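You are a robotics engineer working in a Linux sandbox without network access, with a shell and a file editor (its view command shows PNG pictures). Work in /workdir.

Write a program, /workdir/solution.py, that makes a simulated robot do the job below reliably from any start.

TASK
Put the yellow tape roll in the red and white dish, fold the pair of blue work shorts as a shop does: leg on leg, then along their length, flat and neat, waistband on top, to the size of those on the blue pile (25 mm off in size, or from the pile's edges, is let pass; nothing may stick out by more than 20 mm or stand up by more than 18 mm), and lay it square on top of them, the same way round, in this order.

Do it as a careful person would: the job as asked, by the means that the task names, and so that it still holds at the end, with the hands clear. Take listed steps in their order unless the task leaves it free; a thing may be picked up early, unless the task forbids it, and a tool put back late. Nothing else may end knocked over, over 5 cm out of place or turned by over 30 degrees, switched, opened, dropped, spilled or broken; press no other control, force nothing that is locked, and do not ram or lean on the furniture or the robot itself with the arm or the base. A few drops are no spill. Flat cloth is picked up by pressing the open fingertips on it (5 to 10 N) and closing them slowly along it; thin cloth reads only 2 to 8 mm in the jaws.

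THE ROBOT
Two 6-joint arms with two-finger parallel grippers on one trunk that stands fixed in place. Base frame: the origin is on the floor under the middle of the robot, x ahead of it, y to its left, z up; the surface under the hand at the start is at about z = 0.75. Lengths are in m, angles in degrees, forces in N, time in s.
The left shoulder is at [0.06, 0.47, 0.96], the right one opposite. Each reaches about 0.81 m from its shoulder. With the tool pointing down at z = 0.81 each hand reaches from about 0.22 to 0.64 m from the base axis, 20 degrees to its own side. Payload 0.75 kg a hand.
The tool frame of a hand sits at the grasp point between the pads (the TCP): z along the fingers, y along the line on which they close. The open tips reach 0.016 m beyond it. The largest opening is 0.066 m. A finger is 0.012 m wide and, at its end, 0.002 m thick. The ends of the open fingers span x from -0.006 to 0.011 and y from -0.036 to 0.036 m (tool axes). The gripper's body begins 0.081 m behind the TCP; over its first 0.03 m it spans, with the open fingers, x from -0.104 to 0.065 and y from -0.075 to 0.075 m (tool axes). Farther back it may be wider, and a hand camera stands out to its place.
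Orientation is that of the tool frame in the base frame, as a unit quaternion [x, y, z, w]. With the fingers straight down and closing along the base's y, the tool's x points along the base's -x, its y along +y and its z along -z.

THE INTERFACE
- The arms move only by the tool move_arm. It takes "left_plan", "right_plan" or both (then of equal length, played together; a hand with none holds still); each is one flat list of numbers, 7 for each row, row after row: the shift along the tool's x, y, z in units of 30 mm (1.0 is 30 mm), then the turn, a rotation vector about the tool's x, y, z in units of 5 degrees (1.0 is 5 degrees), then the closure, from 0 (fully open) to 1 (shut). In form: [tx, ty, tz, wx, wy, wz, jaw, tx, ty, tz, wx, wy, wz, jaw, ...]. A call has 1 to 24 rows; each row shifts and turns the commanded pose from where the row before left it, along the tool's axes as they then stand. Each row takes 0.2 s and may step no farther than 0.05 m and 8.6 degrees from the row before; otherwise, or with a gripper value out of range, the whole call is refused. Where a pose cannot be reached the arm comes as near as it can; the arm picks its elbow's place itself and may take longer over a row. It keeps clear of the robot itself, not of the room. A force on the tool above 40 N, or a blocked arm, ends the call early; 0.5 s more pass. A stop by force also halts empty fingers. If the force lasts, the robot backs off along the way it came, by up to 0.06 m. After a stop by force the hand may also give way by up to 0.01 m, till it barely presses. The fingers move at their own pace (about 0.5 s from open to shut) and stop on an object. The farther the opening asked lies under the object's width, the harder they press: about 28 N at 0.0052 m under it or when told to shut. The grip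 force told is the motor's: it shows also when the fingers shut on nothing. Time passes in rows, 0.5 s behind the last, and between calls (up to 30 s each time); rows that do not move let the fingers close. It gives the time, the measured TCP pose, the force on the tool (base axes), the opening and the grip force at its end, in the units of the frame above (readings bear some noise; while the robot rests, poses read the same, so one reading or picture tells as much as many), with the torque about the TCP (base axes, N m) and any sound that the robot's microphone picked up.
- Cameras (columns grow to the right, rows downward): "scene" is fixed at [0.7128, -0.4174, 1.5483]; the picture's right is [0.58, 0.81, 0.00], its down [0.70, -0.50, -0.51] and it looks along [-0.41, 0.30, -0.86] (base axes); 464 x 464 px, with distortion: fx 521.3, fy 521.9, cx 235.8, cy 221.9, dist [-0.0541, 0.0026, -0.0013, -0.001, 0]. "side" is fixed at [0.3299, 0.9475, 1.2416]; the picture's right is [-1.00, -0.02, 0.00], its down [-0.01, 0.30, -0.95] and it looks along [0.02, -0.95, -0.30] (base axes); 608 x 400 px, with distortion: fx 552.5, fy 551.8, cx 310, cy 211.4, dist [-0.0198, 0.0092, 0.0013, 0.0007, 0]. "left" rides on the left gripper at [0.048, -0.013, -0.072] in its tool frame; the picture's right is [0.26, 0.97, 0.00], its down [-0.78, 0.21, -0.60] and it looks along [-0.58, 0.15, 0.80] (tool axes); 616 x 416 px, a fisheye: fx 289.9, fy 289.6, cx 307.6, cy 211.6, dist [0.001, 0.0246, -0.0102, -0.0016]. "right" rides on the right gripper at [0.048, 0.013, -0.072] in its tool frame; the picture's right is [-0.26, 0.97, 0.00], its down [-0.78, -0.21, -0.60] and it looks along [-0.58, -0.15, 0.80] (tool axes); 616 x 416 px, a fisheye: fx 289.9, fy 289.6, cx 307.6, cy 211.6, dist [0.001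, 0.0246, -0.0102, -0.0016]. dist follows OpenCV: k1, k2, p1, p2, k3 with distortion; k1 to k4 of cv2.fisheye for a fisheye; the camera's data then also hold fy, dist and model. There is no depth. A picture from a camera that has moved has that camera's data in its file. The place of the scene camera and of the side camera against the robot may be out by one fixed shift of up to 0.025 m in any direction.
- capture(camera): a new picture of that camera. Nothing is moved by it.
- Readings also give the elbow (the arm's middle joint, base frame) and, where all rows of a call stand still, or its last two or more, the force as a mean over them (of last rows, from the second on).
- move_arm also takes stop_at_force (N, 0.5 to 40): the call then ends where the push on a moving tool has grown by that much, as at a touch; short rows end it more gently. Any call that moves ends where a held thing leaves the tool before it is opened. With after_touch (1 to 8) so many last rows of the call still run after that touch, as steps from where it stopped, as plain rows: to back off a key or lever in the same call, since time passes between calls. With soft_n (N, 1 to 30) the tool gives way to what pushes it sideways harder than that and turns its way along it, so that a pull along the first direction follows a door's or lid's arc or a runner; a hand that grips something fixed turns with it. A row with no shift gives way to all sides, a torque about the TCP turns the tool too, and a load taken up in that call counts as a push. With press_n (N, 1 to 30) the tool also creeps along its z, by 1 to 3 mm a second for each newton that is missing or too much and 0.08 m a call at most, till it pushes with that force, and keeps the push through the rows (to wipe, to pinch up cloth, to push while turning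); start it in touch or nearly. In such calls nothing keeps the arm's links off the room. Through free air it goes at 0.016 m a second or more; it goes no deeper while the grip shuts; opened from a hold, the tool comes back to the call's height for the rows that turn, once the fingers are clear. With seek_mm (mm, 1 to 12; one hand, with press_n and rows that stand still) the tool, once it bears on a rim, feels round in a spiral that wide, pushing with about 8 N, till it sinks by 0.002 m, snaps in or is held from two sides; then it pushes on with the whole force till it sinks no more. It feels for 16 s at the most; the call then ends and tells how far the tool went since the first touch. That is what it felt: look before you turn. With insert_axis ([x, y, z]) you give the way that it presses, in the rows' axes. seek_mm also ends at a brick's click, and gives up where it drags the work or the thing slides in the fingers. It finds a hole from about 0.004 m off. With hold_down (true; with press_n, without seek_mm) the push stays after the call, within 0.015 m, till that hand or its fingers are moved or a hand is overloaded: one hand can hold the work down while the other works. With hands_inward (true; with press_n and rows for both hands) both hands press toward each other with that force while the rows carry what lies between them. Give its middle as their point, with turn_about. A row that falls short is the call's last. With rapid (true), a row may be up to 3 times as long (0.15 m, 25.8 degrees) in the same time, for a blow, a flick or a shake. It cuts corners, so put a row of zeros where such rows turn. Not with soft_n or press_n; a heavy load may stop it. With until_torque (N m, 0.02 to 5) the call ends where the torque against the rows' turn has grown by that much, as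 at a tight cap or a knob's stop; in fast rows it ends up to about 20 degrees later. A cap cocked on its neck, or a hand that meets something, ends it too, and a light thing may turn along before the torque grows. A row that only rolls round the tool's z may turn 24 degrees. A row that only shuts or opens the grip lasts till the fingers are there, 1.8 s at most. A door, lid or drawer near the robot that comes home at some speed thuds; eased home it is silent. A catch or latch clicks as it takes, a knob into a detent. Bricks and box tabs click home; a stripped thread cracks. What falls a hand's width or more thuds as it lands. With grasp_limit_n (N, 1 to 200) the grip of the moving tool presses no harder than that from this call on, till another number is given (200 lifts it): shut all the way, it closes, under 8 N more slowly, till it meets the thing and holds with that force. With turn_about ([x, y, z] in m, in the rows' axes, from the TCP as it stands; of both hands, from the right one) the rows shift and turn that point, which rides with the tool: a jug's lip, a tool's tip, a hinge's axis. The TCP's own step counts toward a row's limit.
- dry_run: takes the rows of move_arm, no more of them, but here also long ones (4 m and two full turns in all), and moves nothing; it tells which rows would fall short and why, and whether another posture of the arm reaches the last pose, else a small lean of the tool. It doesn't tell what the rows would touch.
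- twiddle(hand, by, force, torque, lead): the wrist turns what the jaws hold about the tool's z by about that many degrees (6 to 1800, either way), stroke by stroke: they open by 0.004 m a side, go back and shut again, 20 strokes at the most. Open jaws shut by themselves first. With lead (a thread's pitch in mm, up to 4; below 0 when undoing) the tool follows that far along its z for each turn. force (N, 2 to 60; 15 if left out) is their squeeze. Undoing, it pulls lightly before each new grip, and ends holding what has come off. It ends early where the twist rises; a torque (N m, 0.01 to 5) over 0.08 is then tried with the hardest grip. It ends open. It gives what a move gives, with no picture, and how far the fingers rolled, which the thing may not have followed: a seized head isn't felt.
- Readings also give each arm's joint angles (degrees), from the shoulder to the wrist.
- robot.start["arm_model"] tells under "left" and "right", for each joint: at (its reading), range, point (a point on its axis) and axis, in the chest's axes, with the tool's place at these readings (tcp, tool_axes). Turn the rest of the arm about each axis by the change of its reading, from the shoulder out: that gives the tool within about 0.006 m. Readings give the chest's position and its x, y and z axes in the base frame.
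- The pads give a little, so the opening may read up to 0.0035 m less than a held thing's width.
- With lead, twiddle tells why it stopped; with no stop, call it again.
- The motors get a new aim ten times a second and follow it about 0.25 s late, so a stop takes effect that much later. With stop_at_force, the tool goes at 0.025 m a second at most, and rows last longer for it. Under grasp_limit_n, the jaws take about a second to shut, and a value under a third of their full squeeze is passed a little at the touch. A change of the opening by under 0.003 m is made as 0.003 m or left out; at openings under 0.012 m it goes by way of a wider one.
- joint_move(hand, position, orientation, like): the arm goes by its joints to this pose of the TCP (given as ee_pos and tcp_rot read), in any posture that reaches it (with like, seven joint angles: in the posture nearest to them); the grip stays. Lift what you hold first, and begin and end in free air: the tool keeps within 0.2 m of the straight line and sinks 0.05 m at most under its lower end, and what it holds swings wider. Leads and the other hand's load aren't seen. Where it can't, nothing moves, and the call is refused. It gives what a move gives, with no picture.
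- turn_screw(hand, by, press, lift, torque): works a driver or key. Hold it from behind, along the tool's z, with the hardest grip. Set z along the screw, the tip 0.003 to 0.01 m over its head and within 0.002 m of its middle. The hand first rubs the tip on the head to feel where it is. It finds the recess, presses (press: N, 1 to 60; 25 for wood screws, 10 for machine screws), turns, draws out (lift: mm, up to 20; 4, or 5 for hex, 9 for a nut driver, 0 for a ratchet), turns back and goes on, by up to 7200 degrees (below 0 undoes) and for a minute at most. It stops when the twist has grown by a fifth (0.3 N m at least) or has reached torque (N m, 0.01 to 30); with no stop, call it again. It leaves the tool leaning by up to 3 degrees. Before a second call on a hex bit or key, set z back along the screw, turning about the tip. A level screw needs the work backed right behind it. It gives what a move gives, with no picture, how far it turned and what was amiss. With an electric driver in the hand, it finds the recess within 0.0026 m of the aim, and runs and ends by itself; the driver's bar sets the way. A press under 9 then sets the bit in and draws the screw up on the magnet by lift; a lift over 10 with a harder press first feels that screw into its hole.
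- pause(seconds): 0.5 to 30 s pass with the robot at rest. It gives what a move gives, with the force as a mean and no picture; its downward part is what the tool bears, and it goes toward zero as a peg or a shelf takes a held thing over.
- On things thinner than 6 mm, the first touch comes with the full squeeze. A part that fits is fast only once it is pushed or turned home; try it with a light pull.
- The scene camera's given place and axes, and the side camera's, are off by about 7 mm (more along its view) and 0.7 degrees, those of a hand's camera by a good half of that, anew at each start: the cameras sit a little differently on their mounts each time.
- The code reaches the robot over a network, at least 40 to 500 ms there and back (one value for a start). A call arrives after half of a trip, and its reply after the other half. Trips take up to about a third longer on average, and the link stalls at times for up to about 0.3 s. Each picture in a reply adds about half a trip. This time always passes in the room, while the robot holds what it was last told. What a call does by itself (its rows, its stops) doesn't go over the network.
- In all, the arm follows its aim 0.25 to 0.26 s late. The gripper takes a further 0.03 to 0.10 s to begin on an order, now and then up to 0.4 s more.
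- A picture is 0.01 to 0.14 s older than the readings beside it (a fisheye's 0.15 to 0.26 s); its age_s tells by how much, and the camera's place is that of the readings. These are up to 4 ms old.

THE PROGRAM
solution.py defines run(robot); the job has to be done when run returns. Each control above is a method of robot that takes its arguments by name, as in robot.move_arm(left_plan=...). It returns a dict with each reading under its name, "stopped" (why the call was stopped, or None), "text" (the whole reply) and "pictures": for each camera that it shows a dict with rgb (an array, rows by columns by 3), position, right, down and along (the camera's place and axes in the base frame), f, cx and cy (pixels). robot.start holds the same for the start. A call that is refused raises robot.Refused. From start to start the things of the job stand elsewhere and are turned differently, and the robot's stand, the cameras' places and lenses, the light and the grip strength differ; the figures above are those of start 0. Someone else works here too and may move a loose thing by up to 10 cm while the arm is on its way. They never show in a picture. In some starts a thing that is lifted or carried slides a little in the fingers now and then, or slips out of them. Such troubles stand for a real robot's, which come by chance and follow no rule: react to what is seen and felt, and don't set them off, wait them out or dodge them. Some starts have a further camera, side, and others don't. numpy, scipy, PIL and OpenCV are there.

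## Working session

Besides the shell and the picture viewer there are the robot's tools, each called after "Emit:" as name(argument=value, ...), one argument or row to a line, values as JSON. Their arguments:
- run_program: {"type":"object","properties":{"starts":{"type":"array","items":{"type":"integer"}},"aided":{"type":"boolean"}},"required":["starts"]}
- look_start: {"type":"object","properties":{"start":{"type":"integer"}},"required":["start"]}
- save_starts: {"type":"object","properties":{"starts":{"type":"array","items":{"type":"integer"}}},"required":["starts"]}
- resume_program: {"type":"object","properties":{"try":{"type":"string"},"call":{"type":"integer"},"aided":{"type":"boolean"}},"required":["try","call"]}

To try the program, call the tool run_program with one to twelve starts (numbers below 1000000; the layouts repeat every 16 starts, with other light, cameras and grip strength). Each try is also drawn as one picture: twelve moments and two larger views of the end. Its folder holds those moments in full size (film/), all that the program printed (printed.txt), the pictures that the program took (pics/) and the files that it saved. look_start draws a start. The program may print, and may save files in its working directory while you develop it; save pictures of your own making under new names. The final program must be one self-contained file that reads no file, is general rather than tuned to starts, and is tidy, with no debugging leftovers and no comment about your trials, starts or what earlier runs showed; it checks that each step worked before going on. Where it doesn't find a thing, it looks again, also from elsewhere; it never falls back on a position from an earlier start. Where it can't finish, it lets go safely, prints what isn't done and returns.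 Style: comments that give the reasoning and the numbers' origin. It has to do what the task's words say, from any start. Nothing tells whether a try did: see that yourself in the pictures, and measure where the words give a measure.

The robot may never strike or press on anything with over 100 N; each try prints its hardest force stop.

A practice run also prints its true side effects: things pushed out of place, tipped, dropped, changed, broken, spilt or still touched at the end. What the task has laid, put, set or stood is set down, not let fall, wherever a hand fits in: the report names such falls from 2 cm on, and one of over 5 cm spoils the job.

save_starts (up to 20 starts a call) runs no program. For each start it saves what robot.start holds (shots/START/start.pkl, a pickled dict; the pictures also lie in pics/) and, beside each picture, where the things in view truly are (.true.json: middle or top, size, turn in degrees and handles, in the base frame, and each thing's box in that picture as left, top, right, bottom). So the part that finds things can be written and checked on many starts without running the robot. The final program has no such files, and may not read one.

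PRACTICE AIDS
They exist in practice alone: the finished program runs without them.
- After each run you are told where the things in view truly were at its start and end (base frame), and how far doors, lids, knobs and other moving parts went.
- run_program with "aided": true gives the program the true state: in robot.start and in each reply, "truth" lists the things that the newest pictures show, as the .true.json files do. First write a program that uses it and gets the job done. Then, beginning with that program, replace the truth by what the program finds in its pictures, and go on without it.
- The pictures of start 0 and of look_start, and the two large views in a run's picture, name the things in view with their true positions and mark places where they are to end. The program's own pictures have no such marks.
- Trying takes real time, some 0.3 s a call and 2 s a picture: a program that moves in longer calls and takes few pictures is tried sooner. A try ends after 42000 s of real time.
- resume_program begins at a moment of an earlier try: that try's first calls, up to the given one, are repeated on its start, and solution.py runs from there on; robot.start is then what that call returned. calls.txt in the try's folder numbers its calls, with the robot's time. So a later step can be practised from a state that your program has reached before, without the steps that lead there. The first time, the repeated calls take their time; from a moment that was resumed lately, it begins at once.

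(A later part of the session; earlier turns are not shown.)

View /workdir/tmp/a.png

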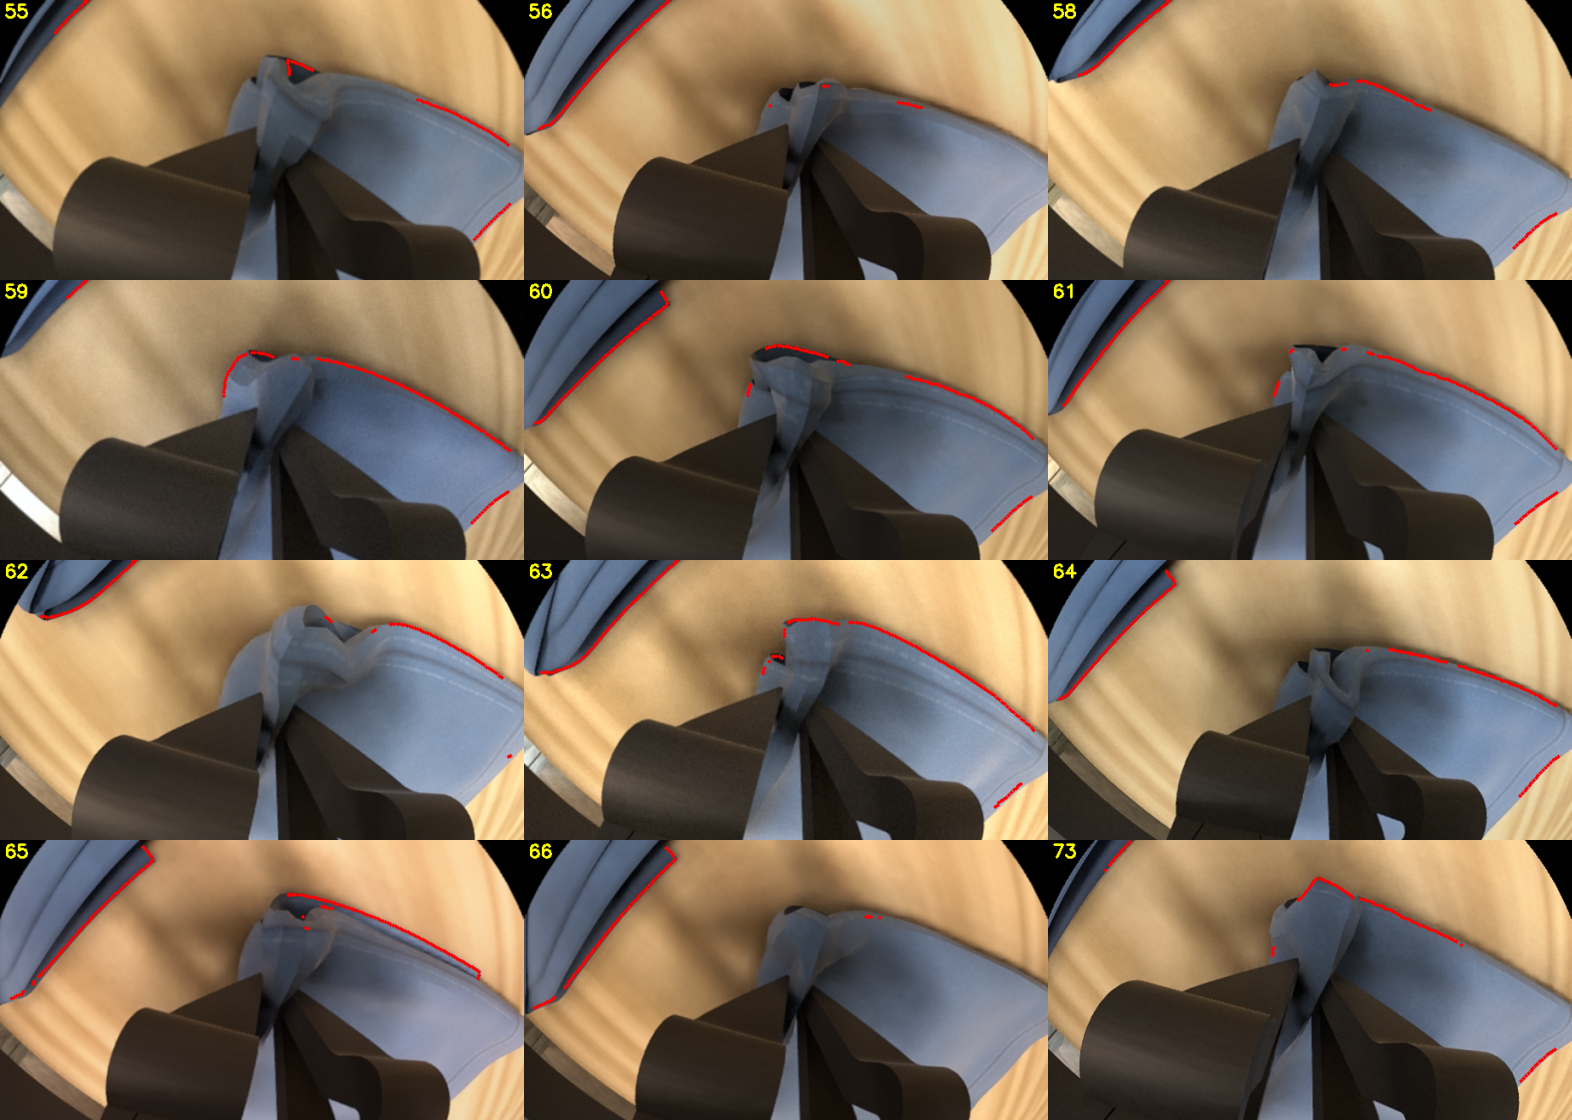

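```bash
cd /workdir; wc -l src/*.py; cat src/a_base.py; cat src/f_pile.py
```

```text
  176 src/a_base.py
  277 src/b_vision.py
  222 src/c_arms.py
  123 src/d_tape.py
  248 src/e_fold.py
  105 src/f_pile.py
   33 src/g_run.py
 1184 total
"""Put the tape roll in the dish, fold the shorts and lay them on the pile.

Lengths are in m and angles in degrees; headings count from the base's x toward its y.
"""
import re

import cv2
import numpy as np
from scipy.optimize import least_squares
from scipy.spatial.transform import Rotation

HANDS = ('left', 'right')
SHOULDER = {'left': np.array([0.06, 0.47, 0.96]), 'right': np.array([0.06, -0.47, 0.96])}
TABLE = 0.75
OPEN = 0.066         # largest opening
TIP = 0.016          # the fingertips reach this far beyond the TCP
WRIST = 0.2          # from the wrist's axis to the TCP
REACH = 0.582        # shoulder to wrist; the links add up to 0.606, the rest keeps the elbow bent
UP = np.array([0.0, 0.0, 1.0])


class Failed(Exception):
    """A step did not work, even when it was tried again."""


# ---------------------------------------------------------------- geometry

def unit(heading):
    return np.array([np.cos(np.radians(heading)), np.sin(np.radians(heading))])


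def heading_of(vector):
    return np.degrees(np.arctan2(vector[1], vector[0]))


def wrap(angle):
    return (angle + 180) % 360 - 180


def turned(points, angle):
    c, s = unit(angle)
    return np.asarray(points, float) @ np.array([[c, s], [-s, c]])


def xyz(xy, z=0.0):
    return np.array([xy[0], xy[1], z])


def rotation(vector):
    return Rotation.from_rotvec(vector).as_matrix()


def leaning(lean, toward):
    """The rotation that swings downward fingers by `lean` toward a heading."""
    return rotation(xyz(unit(toward - 90)) * np.radians(lean))


def tool(yaw, lean=0.0, toward=None):
    """Fingers down, the camera looking toward `yaw` and the jaws closing across that heading."""
    down = rotation(UP * np.radians(yaw)) @ np.diag([-1.0, 1.0, -1.0])
    return leaning(lean, yaw if toward is None else toward) @ down


def in_reach(hand, position, axes, reach=REACH):
    return np.linalg.norm(position - WRIST * axes[:, 2] - SHOULDER[hand]) <= reach


def reaching(hand, position, axes, toward=None, reach=REACH):
    """The pose with the fingers leaning, away from the shoulder if not told, just as far as the reach needs."""
    position = np.array(position, float)
    toward = heading_of(position - SHOULDER[hand]) if toward is None else toward
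    for lean in range(65):
        leant = leaning(lean, toward) @ axes
        if in_reach(hand, position, leant, reach):
            break
    return position, leant


def tips_at(point, axes, side=0.0):
    """The pose that puts the fingertips on a point; their middle lies 3 mm along the tool's x."""
    return point - axes @ [0.003, side, TIP], axes


def raised(pose, height):
    return pose[0] + height * UP, pose[1]


def trailing(axis, step, length):
    """The heading of a cloth's axis after its front was drawn by a step: it swings into line like a trailer."""
    way = heading_of(step)
    lag = np.tan(np.radians(wrap(way - axis)) / 2) * np.exp(-np.linalg.norm(step) / length)
    return way - 2 * np.degrees(np.arctan(lag))


class Frame:
    """A place and a heading on the table."""

    def __init__(self, origin, angle):
        self.origin = np.array(origin[:2], float)
        self.angle = float(angle)

    def to_base(self, points):
        return self.origin + turned(points, self.angle)

    def to_own(self, points):
        return turned(np.asarray(points, float) - self.origin, -self.angle)

    def at(self, u, v, z):
        return xyz(self.to_base([u, v]), z)


class Shape:
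    """An outline, counter-clockwise in its own frame, and the heights of its bottom and top."""

    def __init__(self, corners, bottom, top):
        self.corners = np.array(corners, float)
        self.heights = (bottom, top)
        sides = np.diff(self.corners, axis=0)
        self.lengths = np.linalg.norm(sides, axis=1)
        self.along = sides / self.lengths[:, None]
        self.normals = turned(self.along, -90)

    def nearest(self, points, normals):
        """For each edge point: the nearest side that faces its way, and the distance to it."""
        offsets = points[:, None] - self.corners[:-1]
        run = np.clip((offsets * self.along).sum(2), 0, self.lengths)
        distance = np.linalg.norm(offsets - run[..., None] * self.along, axis=2)
        distance[normals @ self.normals.T < 0.6] = 1.0
        return distance.argmin(1), distance.min(1)

    def coverage(self, points, within=0.012):
        """The length of outline that has edge points near it."""
        marks = np.concatenate([start + np.arange(0.005, length, 0.01)[:, None] * along
                                for start, length, along in zip(self.corners, self.lengths, self.along)])
        if not len(points):
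            return 0.0
        return 0.01 * np.sum(np.linalg.norm(marks[:, None] - points, axis=2).min(1) < within)


# ---------------------------------------------------------------- the things' shapes
# The outlines were traced in the hand cameras' pictures. In the shorts' frame u runs from the
# middle of the hem to the waistband and v to the left of that.

LENGTH = 0.48
HEM = 0.317          # half width at the hem
WAIST = 0.194        # half width at the waistband
SIDE = np.array([(0, HEM), (0.168, 0.299), (0.188, 0.283), (0.215, 0.283), (0.28, 0.268),
                 (0.34, 0.247), (0.40, 0.217), (0.44, 0.195), (LENGTH, WAIST)])
INSEAM = np.array([(0.188, 0), (0.181, 0.010), (0.165, 0.018), (0, 0.036)])
RIGHT_HALF = np.vstack([INSEAM, SIDE, [(LENGTH, 0)]]) * [1, -1]
SHORTS = Shape(np.vstack([RIGHT_HALF, RIGHT_HALF[-2::-1] * [1, -1]]), 0.752, 0.754)
LOWER_HALF = Shape(np.vstack([[(0, -0.1)], SIDE * [1, -1], [(LENGTH, -0.08)]]), 0.752, 0.754)
STRIP = Shape(np.vstack([RIGHT_HALF, RIGHT_HALF[:1]]), 0.752, 0.758)
# The two corners that are picked up, each with its origin in the corner.
HEM_CORNER = Shape([(0.07, -0.0075), (0, 0), (0, -0.05)], 0.752, 0.754)
WAIST_CORNER = Shape([(0, -0.08), (0, 0), (-0.04, 0.001), (-0.08, 0.023), (-0.14, 0.053)], 0.752, 0.758)
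# Folded, the origin is where the two folds meet; u runs to the waistband, the notch is at -v.
FOLDED = np.array([(0, 0), (0, -0.285), (0.034, -0.299), (0.202, -0.317), (0.202, -0.215),
                   (0.238, -0.195), (0.278, -0.194), (0.278, 0), (0, 0)])
PILE_TOP = 0.782
PILE = Shape([(0.006, -0.004), (-0.006, -0.274), (0.005, -0.286), (0.04, -0.297), (0.175, -0.306),
              (0.197, -0.286), (0.197, -0.212), (0.22, -0.201), (0.267, -0.196), (0.272, -0.003),
              (0.006, -0.004)], 0.754, 0.778)
PILE_CORNER = Shape([(0.16, -0.006), (0.006, -0.006), (0.003, -0.12)], 0.754, 0.78)
HEAP = Shape(FOLDED, 0.756, 0.8)   # the pile with the new pair on it
SEAM = Shape([(0.25, 0), (0.07, 0)], 0.756, 0.764)   # without the end that the left hand lifts
# The sides that stay on the table while the folded pair is drawn by its corner.
TRAILING_SIDES = Shape(np.vstack([[(0, -0.2)], FOLDED[1:-2], [(0.278, -0.05)]]), 0.753, 0.762)

TAPE_RADII = (0.017, 0.031)
TAPE_HEIGHT = 0.019
DISH_RADIUS = 0.06
DISH_RIM = 0.785
DISH_FLOOR = 0.758


# ---------------------------------------------------------------- onto the pile
# Only the left hand gets to the pile. Hanging from one hand the shorts would fall into pleats, so
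# they are drawn there by their lifted corner and steered like a trailer.

MIDDLE = np.array([0.131, -0.155])   # of the folded shorts' weight, in their frame
HELD_UPRIGHT = 0.021                 # the cloth in the jaws, and so the grip's u when it lies flat
TOW_HEIGHT = 0.855   # lifts their front well over the pile's edge
SET_HEIGHT = PILE_TOP + 0.04
RUN_IN = 0.34        # two tow lengths, which leave a tenth of an error in the first heading
# Where the cloth stands highest: along the cross fold and at both ends of the waistband. Each pat
# has its u and v, its yaw, its opening and the thickness of the cloth there, pressed flat.
PATS = ((0.022, -0.05, 0, 0.06, 0.005), (0.018, -0.045, 0, 0.026, 0.005), (0.018, -0.14, 0, 0.06, 0.005),
        (0.018, -0.235, 0, 0.06, 0.004), (0.248, -0.182, -90, 0.026, 0.0), (0.255, -0.032, 0, 0.04, 0.0))


def tow_pose(place, angle, height):
    return reaching('left', xyz(place, height), tool(angle - 90))


def find_grip(arms):
    """The left hand's grip in the folded shorts' frame; pinching shifts the seam by up to 20 mm."""
    arms.move({'left': [tow_pose(arms.place('left'), LAID.angle, 0.8)]}, speed=0.1)
    seam, seen = fit_shape([arms.look('left')], SEAM, LAID, slack=(0.03, 8), first=0.04)
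    meant = FOLD_GRIPS['left'][1]
    # Lifted, the seam stands 9 mm nearer to the grip; the far side of the shorts shares only part of a shift.
    shift = seam.to_own(arms.place('left')[:2])[1] - 0.009 - meant if seen > 0.08 else 0.0
    return np.array([HELD_UPRIGHT, meant + 0.75 * np.clip(shift, -0.03, 0.03)])


def tow_plan(start, grip, pile):
    """Places of the grip, and the shorts' headings there, on a way that ends square on the pile.

    It has two straight legs. On the long last one the shorts swing into line whatever went before.
    """
    axis, length = heading_of(grip - MIDDLE), np.linalg.norm(grip - MIDDLE)

    def headings(places):
        angles = [LAID.angle]
        for step in np.diff(places, axis=0):
            angles.append(trailing(angles[-1] + axis, step, length) - axis)
        return angles

    end = pile.to_base(grip)
    bends = [end - RUN_IN * unit(pile.angle + axis + lag) for lag in np.arange(0, 35, 0.25)]
    bend = min(bends, key=lambda bend: abs(wrap(headings([start, bend, end])[-1] - pile.angle)))
    places = np.vstack([np.linspace(start, bend, 7)[:-1], np.linspace(bend, end, 15)])
    return places, headings(places)


def follow_pile(arms, pile):
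    """The cloth can drag the pile's top pair along with it; its corner lies just ahead of the hand."""
    views = [arms.look('left')]
    corner, seen = fit_shape(views, PILE_CORNER, search_shape(views, PILE_CORNER, pile, 0.05, 4), (0.03, 2), 0.012)
    # The camera is sure of u to 5 mm, and of v much less so.
    dragged = -pile.to_own(corner.origin)[0]
    if seen < 0.12 or dragged < 0.012:
        return pile
    return Frame(pile.to_base(dragged * np.array([-0.7, 0.45])), pile.angle)


def draw_onto_pile(arms, pile):
    """Gives the pile's frame as it was last seen."""
    grip = find_grip(arms)
    places, angles = tow_plan(arms.place('left')[:2], grip, pile)
    heights = np.interp(range(len(places)), [len(places) - 4, len(places) - 1], [TOW_HEIGHT, SET_HEIGHT])
    poses = [tow_pose(*step) for step in zip(places, angles, heights)]
    for leg in (poses[:7], poses[7:-1]):
        arms.move({'left': leg}, speed=0.15)
        check_grips(arms, ['left'])
    pile = follow_pile(arms, pile)
    end = tow_pose(pile.to_base(grip), pile.angle, SET_HEIGHT)
    arms.move({'left': [end]}, speed=0.1)
    arms.settle({'left': end}, 0.003)
    arms.grip({'left': 0.033})
    arms.move({'left': [tow_pose(pile.to_base(grip + (back, 0)), pile.angle, SET_HEIGHT + rise)
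                        for back, rise in ((-0.01, 0.045), (0.0, 0.065))]})
    return pile


def pat(arms, pile, u, v, yaw, opening, thickness):
    """Press the cloth down with both fingertips; stroking it would pull the layers apart."""
    pose = reaching('left', *tips_at(pile.at(u, v, PILE_TOP + thickness), tool(pile.angle + yaw)))
    arms.move({'left': [raised(pose, 0.06)]}, openings={'left': opening})
    arms.move({'left': [raised(pose, 0.02), pose]}, speed=0.08, touching=True)
    arms.grip({'left': opening}, 2)
    arms.move({'left': [raised(pose, 0.06)]})


def check_pile(arms, pile):
    """Seen from above, the heap has to show the pile's outline and no cloth far outside it."""
    arms.move({'left': [(pile.at(0.14, -0.05, 1.1), tool(pile.angle - 90))]}, openings={'left': OPEN})
    view = arms.look('left')
    _, seen = fit_shape([view], HEAP, pile, slack=(0.01, 2))
    points = pile.to_own(Border(view, HEAP).points())
    points = points[np.linalg.norm(points - FOLDED.mean(0), axis=1) < 0.4]
    outside = [-cv2.pointPolygonTest(FOLDED.astype(np.float32), tuple(point), True) for point in points]
    if seen < 0.4 or np.percentile(outside, 97) > 0.03:   # 25 mm, and 5 for the measuring
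        raise Failed('cloth shows beyond the edges of the pile')


def lay_on_pile(arms, pile):
    pile = draw_onto_pile(arms, pile)
    for where in PATS:
        pat(arms, pile, *where)
    check_pile(arms, pile)
```

```bash
cd /workdir; cat src/b_vision.py
```

```text
# ---------------------------------------------------------------- pictures

# A hull round one finger in the tool's axes, with y counted outward from its pad.
FINGER = np.array([(-0.006, 0, TIP), (0.011, 0, TIP), (-0.006, 0.003, TIP), (0.011, 0.003, TIP),
                   (0.022, 0, -0.05), (-0.028, 0, -0.055), (-0.028, 0.025, -0.05),
                   (0.022, 0.028, -0.035), (0.03, 0.032, -0.075), (-0.028, 0, -0.081)])


class View:
    """One picture. The camera truly stands turned about `pivot` and shifted from where it is told.

    `error` holds that turn (a rotation vector in the base's axes) and the shift, `doubt` the
    standard deviation of each of the six numbers.
    """

    def __init__(self, camera, picture, error, doubt, hand_pose=None, opening=OPEN):
        self.camera = camera
        self.told = np.array(picture['position'], float)
        self.axes = np.array([picture['right'], picture['down'], picture['along']], float)
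        self.lens = np.array([[picture['f'], 0, picture['cx']],
                              [0, picture.get('fy', picture['f']), picture['cy']], [0, 0, 1]], float)
        self.fisheye = picture.get('model') == 'fisheye'
        self.distortion = np.array(picture.get('dist', np.zeros(5)), float)
        self.pivot = self.told if hand_pose is None else hand_pose[0]
        self.error = np.array(error, float)
        self.doubt = np.array(doubt, float)
        self.rgb = cv2.GaussianBlur(np.asarray(picture['rgb'], np.float32), (0, 0), 0.8)
        self.clear = np.ones(self.rgb.shape[:2], np.uint8)
        if hand_pose is not None:
            self.hide_fingers(hand_pose, opening)
        red, green, blue = np.moveaxis(self.rgb, 2, 0)
        # Ratios don't change with the light: the cloth has about +0.15, the wood -0.15 to -0.35
        # and the grey robot about 0. Only the tape has far more green than its red and blue.
        self.blueness = (blue - red) / (blue + red + 12)
        self.yellowness = (2 * green - red - blue) / (red + 10)
        self.cloth = (self.blueness > 0.06) & (blue - red > 7) & (green > red) & (green < 1.05 * blue)

    def hide_fingers(self, hand_pose, opening):
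        position, axes = hand_pose
        hidden = np.zeros_like(self.clear)
        share = np.linspace(0, 1, 9)[:, None, None, None]   # the fisheye bends the hull's edges
        for side in (-1, 1):
            hull = (FINGER + [0, opening / 2, 0]) * [1, side, 1]
            points = (hull[:, None] * share + hull[None] * (1 - share)).reshape(-1, 3)
            pixels = self.pixels(position + points @ axes.T - self.told)
            cv2.fillConvexPoly(hidden, cv2.convexHull(pixels.astype(np.int32)), 1)
        rows, columns = np.indices(hidden.shape)
        in_circle = np.hypot(columns - self.lens[0, 2], rows - self.lens[1, 2]) < 1.03 * self.lens[0, 0]
        self.clear = ((cv2.dilate(hidden, np.ones((17, 17), np.uint8)) == 0) & in_circle).astype(np.uint8)

    def pixels(self, directions):
        """Where directions, in the base's axes as they are told, fall in the picture."""
        x, y, z = np.moveaxis(directions @ self.axes.T, -1, 0)
        k = self.distortion
        if self.fisheye:
            radius = np.hypot(x, y) + 1e-12
            angle = np.minimum(np.arctan2(radius, z), 1.5)
            scale = angle * np.polyval([k[3], k[2], k[1], k[0], 1], angle ** 2) / radius
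            x, y = x * scale, y * scale
        else:
            x, y = x / np.maximum(z, 1e-3), y / np.maximum(z, 1e-3)
            r2 = np.minimum(x * x + y * y, 2)
            scale = np.polyval([k[4], k[1], k[0], 1], r2)
            x, y = (x * scale + 2 * k[2] * x * y + k[3] * (r2 + 2 * x * x),
                    y * scale + k[2] * (r2 + 2 * y * y) + 2 * k[3] * x * y)
        return np.stack([x, y], -1) * np.diag(self.lens)[:2] + self.lens[:2, 2]

    def directions(self, pixels):
        undistort = cv2.fisheye.undistortPoints if self.fisheye else cv2.undistortPoints
        flat = undistort(np.asarray(pixels, float).reshape(-1, 1, 2), self.lens, self.distortion).reshape(-1, 2)
        rays = np.c_[flat, np.ones(len(flat))] @ self.axes
        return rays / np.linalg.norm(rays, axis=1)[:, None]

    def place(self, error):
        turn = rotation(error[:3])
        return self.pivot + turn @ (self.told - self.pivot) + error[3:], turn

    def on_plane(self, directions, height, error):
        centre, turn = self.place(error)
        rays = directions @ turn.T
        return centre[:2] + rays[:, :2] * ((height - centre[2]) / np.minimum(rays[:, 2], -0.05))[:, None]

    def sample(self, image, pixels):
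        """Values of an image at pixels (any shape of at least two axes); 0 outside the picture."""
        pixels = np.asarray(pixels, np.float32)
        grid = pixels if pixels.ndim == 3 else pixels[:, None]
        values = cv2.remap(image.astype(np.float32), grid[..., 0], grid[..., 1], cv2.INTER_LINEAR)
        return values if pixels.ndim == 3 else values[:, 0]

    def plane_pixels(self, xs, ys, height):
        """Where a grid on a level plane (rows along x, columns along y) falls in the picture."""
        centre, turn = self.place(self.error)
        x, y = np.meshgrid(xs, ys, indexing='ij')
        return self.pixels((np.stack([x, y, np.full_like(x, height)], -1) - centre) @ turn)

    def edges(self):
        """Directions to where cloth borders on wood, and to points just inside those."""
        mask = cv2.morphologyEx(self.cloth.astype(np.uint8), cv2.MORPH_OPEN, np.ones((3, 3), np.uint8))
        contours, _ = cv2.findContours(mask, cv2.RETR_LIST, cv2.CHAIN_APPROX_NONE)
        border = [contour[::3, 0] for contour in contours if len(contour) > 60]
        if not border:
            return np.zeros((0, 3)), np.zeros((0, 3))
        border = np.concatenate(border).astype(np.float32)
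        soft = cv2.GaussianBlur(mask.astype(np.float32), (0, 0), 2.5)
        out = -np.c_[self.sample(cv2.Sobel(soft, -1, 1, 0), border), self.sample(cv2.Sobel(soft, -1, 0, 1), border)]
        out /= np.linalg.norm(out, axis=1)[:, None] + 1e-6
        # Wood is warmer and brighter in red than the cloth, even in its shadow; the arms are darker.
        red_out, red_in = (self.sample(self.rgb[..., 0], border + step * out) for step in (6, -3))
        wood = (self.sample(self.blueness, border + 6 * out) < -0.07) & (red_out > np.maximum(60, 1.05 * red_in))
        seen = np.minimum(self.sample(self.clear, border), self.sample(self.clear, border + 7 * out)) > 0.99
        edge = self.directions(border + 0.5 * out)
        # Rays flatter than 20 degrees are too coarse, and they reach the room beyond the table.
        keep = wood & seen & (edge[:, 2] < -0.34)
        return edge[keep], self.directions(border - 2 * out)[keep]


def mount_error(view, hand_pose, opening):
    """How far a hand's camera sits from its told place, in the tool's axes; None if that isn't clear.

    It is up to 8 mm off, and the two fingertips are marks at known places that show it.
    """
    position, axes = hand_pose
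    rows, columns = np.indices(view.clear.shape)
    pixels, light = np.stack([columns, rows], -1), view.rgb.max(2)
    corners, found = [], []
    for side in (-1, 1):
        # The fingertip's corner on the camera's side, and a point farther up the finger.
        corners.append(position + axes @ [0.008, side * (opening / 2 + 0.001), TIP] - view.told)
        tip, shank = view.pixels(corners[-1] + np.array([(0, 0, 0), (-0.005, side * 0.0125, -0.03)]) @ axes.T)
        near = np.linalg.norm(pixels - tip, axis=2) < 32
        finger = np.percentile(light[np.linalg.norm(pixels - shank, axis=2) < 20], 70)
        dark = near & (light < finger + 0.35 * (np.percentile(light[near], 75) - finger))
        count, labels, sizes, _ = cv2.connectedComponentsWithStats(dark.astype(np.uint8))
        if count < 2:
            return None
        points = pixels[labels == 1 + sizes[1:, cv2.CC_STAT_AREA].argmax()]
        ahead = points @ (tip - shank) / np.linalg.norm(tip - shank)
        found.append(points[ahead > ahead.max() - 1.5].mean(0))
    fit = least_squares(lambda shift: np.ravel(view.pixels(corners - axes @ shift) - found), np.zeros(3), x_scale=0.001)
    return fit.x if np.abs(fit.fun).max() < 2.5 and np.abs(fit.x).max() < 0.012 else None


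class Border:
    """The cloth's edge points of one view, for fitting a shape to them."""

    def __init__(self, view, shape):
        self.view = view
        self.rays, inside = view.edges()
        bottom, top = shape.heights
        points = view.on_plane(self.rays, bottom, view.error)
        # A step in the picture is drawn out along the line of sight; undoing that gives the normal.
        sight = points - view.place(view.error)[0][:2]
        distance = np.linalg.norm(sight, axis=1)[:, None] + 1e-9
        step = points - view.on_plane(inside, bottom, view.error)
        step -= sight / distance * ((step * sight / distance).sum(1) * (1 - self.rays[:, 2] ** 2))[:, None]
        self.normals = step / (np.linalg.norm(step, axis=1)[:, None] + 1e-9)
        # Against the table a near side shows its foot and a far side its top.
        self.heights = np.where((self.normals * sight).sum(1) < 0, bottom, top)
        # Cloth lies within some 2 mm of its outline, and a pixel covers more from far and flat.
        self.noise = 0.002 + 0.003 * (view.told[2] - TABLE) / self.rays[:, 2] ** 2

    def points(self, error=None):
        return self.view.on_plane(self.rays, self.heights, self.view.error if error is None else error)


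def search_shape(views, shape, guess, reach, swing):
    """The frame within `reach` and `swing` of the guess at which most edge points lie on the shape."""
    borders = [Border(view, shape) for view in views]
    points = np.concatenate([border.points() for border in borders])
    normals = np.concatenate([border.normals for border in borders])
    middle = shape.corners.mean(0)
    size = np.linalg.norm(shape.corners - middle, axis=1).max()
    centre = guess.to_base(middle)
    near = np.flatnonzero(np.linalg.norm(points - centre, axis=1) < size + 1.5 * reach)
    near = near[::max(1, len(near) // 120)]
    step = reach / 5
    best_score, best = 0.0, guess
    if not len(near):
        return best
    shifts = step * np.stack(np.meshgrid(range(-5, 6), range(-5, 6)), -1).reshape(-1, 2)
    for angle in guess.angle + np.linspace(-swing, swing, 9):
        own = turned(points[near] - centre - shifts[:, None], -angle) + middle
        _, distance = shape.nearest(own.reshape(-1, 2), np.tile(turned(normals[near], -angle), (len(shifts), 1)))
        scores = np.maximum(0, 1 - distance.reshape(len(shifts), -1) / (1.5 * step)).sum(1)
        if scores.max() > best_score:
            best_score = scores.max()
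            best = Frame(centre + shifts[scores.argmax()] - turned(middle, angle), angle)
    return best


def fit_shape(views, shape, guess, slack=(0.05, 20.0), first=0.03):
    """Fit the shape's frame and each view's error to the edge points; give the frame and the length seen.

    A known flat shape fixes a camera's tilt and its place against the shape, and two cameras a
    known way apart fix the heading too. `slack` is how far the frame may be from the guess, and
    `first` how far off the outline a point may be and still count at the beginning.
    """
    borders = [Border(view, shape) for view in views]
    prior = np.concatenate([guess.origin, [guess.angle]] + [view.error for view in views])
    doubt = np.concatenate([[slack[0], slack[0], slack[1]]] + [view.doubt for view in views])
    x = prior.copy()

    def own_points(x, i):
        return Frame(x, x[2]).to_own(borders[i].points(x[3 + 6 * i:9 + 6 * i]))

    for scale in np.geomspace(first, 0.004, 16):
        matrix, vector = np.eye(len(x)), (prior - x) / doubt
        for i, border in enumerate(borders):
            points = own_points(x, i)
            side, distance = shape.nearest(points, turned(border.normals, -x[2]))
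            normals = shape.normals[side]
            miss = ((points - shape.corners[side]) * normals).sum(1)
            # Neighbouring points err together, so four of them count as one.
            weight = 0.25 / border.noise ** 2 / (1 + (distance / np.maximum(scale, border.noise)) ** 2) ** 3
            slopes = np.zeros((len(points), len(x)))
            for j in [0, 1, 2, *range(3 + 6 * i, 9 + 6 * i)]:
                nudged = x.copy()
                nudged[j] += 1e-3 * doubt[j]
                slopes[:, j] = ((own_points(nudged, i) - points) * normals).sum(1) / 1e-3
            matrix += slopes.T @ (slopes * weight[:, None])
            vector -= slopes.T @ (weight * miss)
        x += np.linalg.solve(matrix, vector) * doubt
    left_in_doubt = np.sqrt(np.diag(np.linalg.inv(matrix))) * doubt
    matched = []
    for i, (view, border) in enumerate(zip(views, borders)):
        view.error, view.doubt = x[3 + 6 * i:9 + 6 * i], left_in_doubt[3 + 6 * i:9 + 6 * i]
        points = own_points(x, i)
        matched.append(points[shape.nearest(points, turned(border.normals, -x[2]))[1] < 0.012])
    return Frame(x, x[2]), shape.coverage(np.concatenate(matched))


def find_circle(view, height, steps, near, reach, hidden=False):
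    """The middle of a round thing within `reach` of `near`, or None.

    Each step is an image, two radii and the least by which the image is higher at the first radius
    than at the second. All have to hold on most of the 24 spokes that are in sight.
    """
    cell, margin = 0.002, 40
    span = np.arange(-int(reach / cell) - margin, int(reach / cell) + margin + 1) * cell
    pixels = view.plane_pixels(near[0] + span, near[1] + span, height)
    seen = view.sample(np.where(hidden, 0, view.clear), pixels) > 0.99

    def on_spokes(array, radius):
        starts = [np.round(radius * unit(angle) / cell).astype(int) + margin for angle in range(0, 360, 15)]
        size = len(span) - 2 * margin
        return np.array([array[row:row + size, column:column + size] for row, column in starts])

    valid, agreeing, score = True, True, 0
    for image, high, low, least in steps:
        flat = cv2.GaussianBlur(view.sample(image, pixels), (0, 0), 0.8)
        contrast = (on_spokes(flat, high) - on_spokes(flat, low)) / least
        valid = valid & on_spokes(seen, high) & on_spokes(seen, low)
        agreeing = agreeing & (contrast > 1)
        score = score + np.clip(contrast, -1, 8)
    count, agreeing = valid.sum(0), (agreeing & valid).sum(0)
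    score = (score * valid).sum(0) / np.sqrt(np.maximum(count, 1)) * (agreeing >= np.maximum(7, 0.6 * count))
    if score.max() <= 0:
        return None
    row, column = np.unravel_index(score.argmax(), score.shape)
    return np.array([near[0] + span[row + margin], near[1] + span[column + margin]])


def find_tape(view, near, reach):
    """A yellow ring, less yellow both inside and outside."""
    inner, outer = TAPE_RADII
    steps = [(view.yellowness, inner + 0.004, inner - 0.004, 0.04), (view.yellowness, outer - 0.004, outer + 0.005, 0.04)]
    return find_circle(view, TABLE + TAPE_HEIGHT + 0.003, steps, near, reach)


def find_dish(view, near, reach):
    """A disc that is whiter than the wood round it, inside a thin red rim. The roll may hide part of it."""
    red, green, _ = np.moveaxis(view.rgb, 2, 0)
    redness = (red - green) / (red + green + 12)
    white = np.where(view.cloth | (view.rgb.sum(2) < 200), -0.3, view.blueness)
    steps = [(white, DISH_RADIUS - 0.011, DISH_RADIUS + 0.005, 0.03), (redness, DISH_RADIUS, DISH_RADIUS - 0.008, 0.012)]
    roll = cv2.dilate((view.yellowness > 0.15).astype(np.uint8), np.ones((7, 7), np.uint8)) > 0
    return find_circle(view, DISH_RIM, steps, near, reach, roll)
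```

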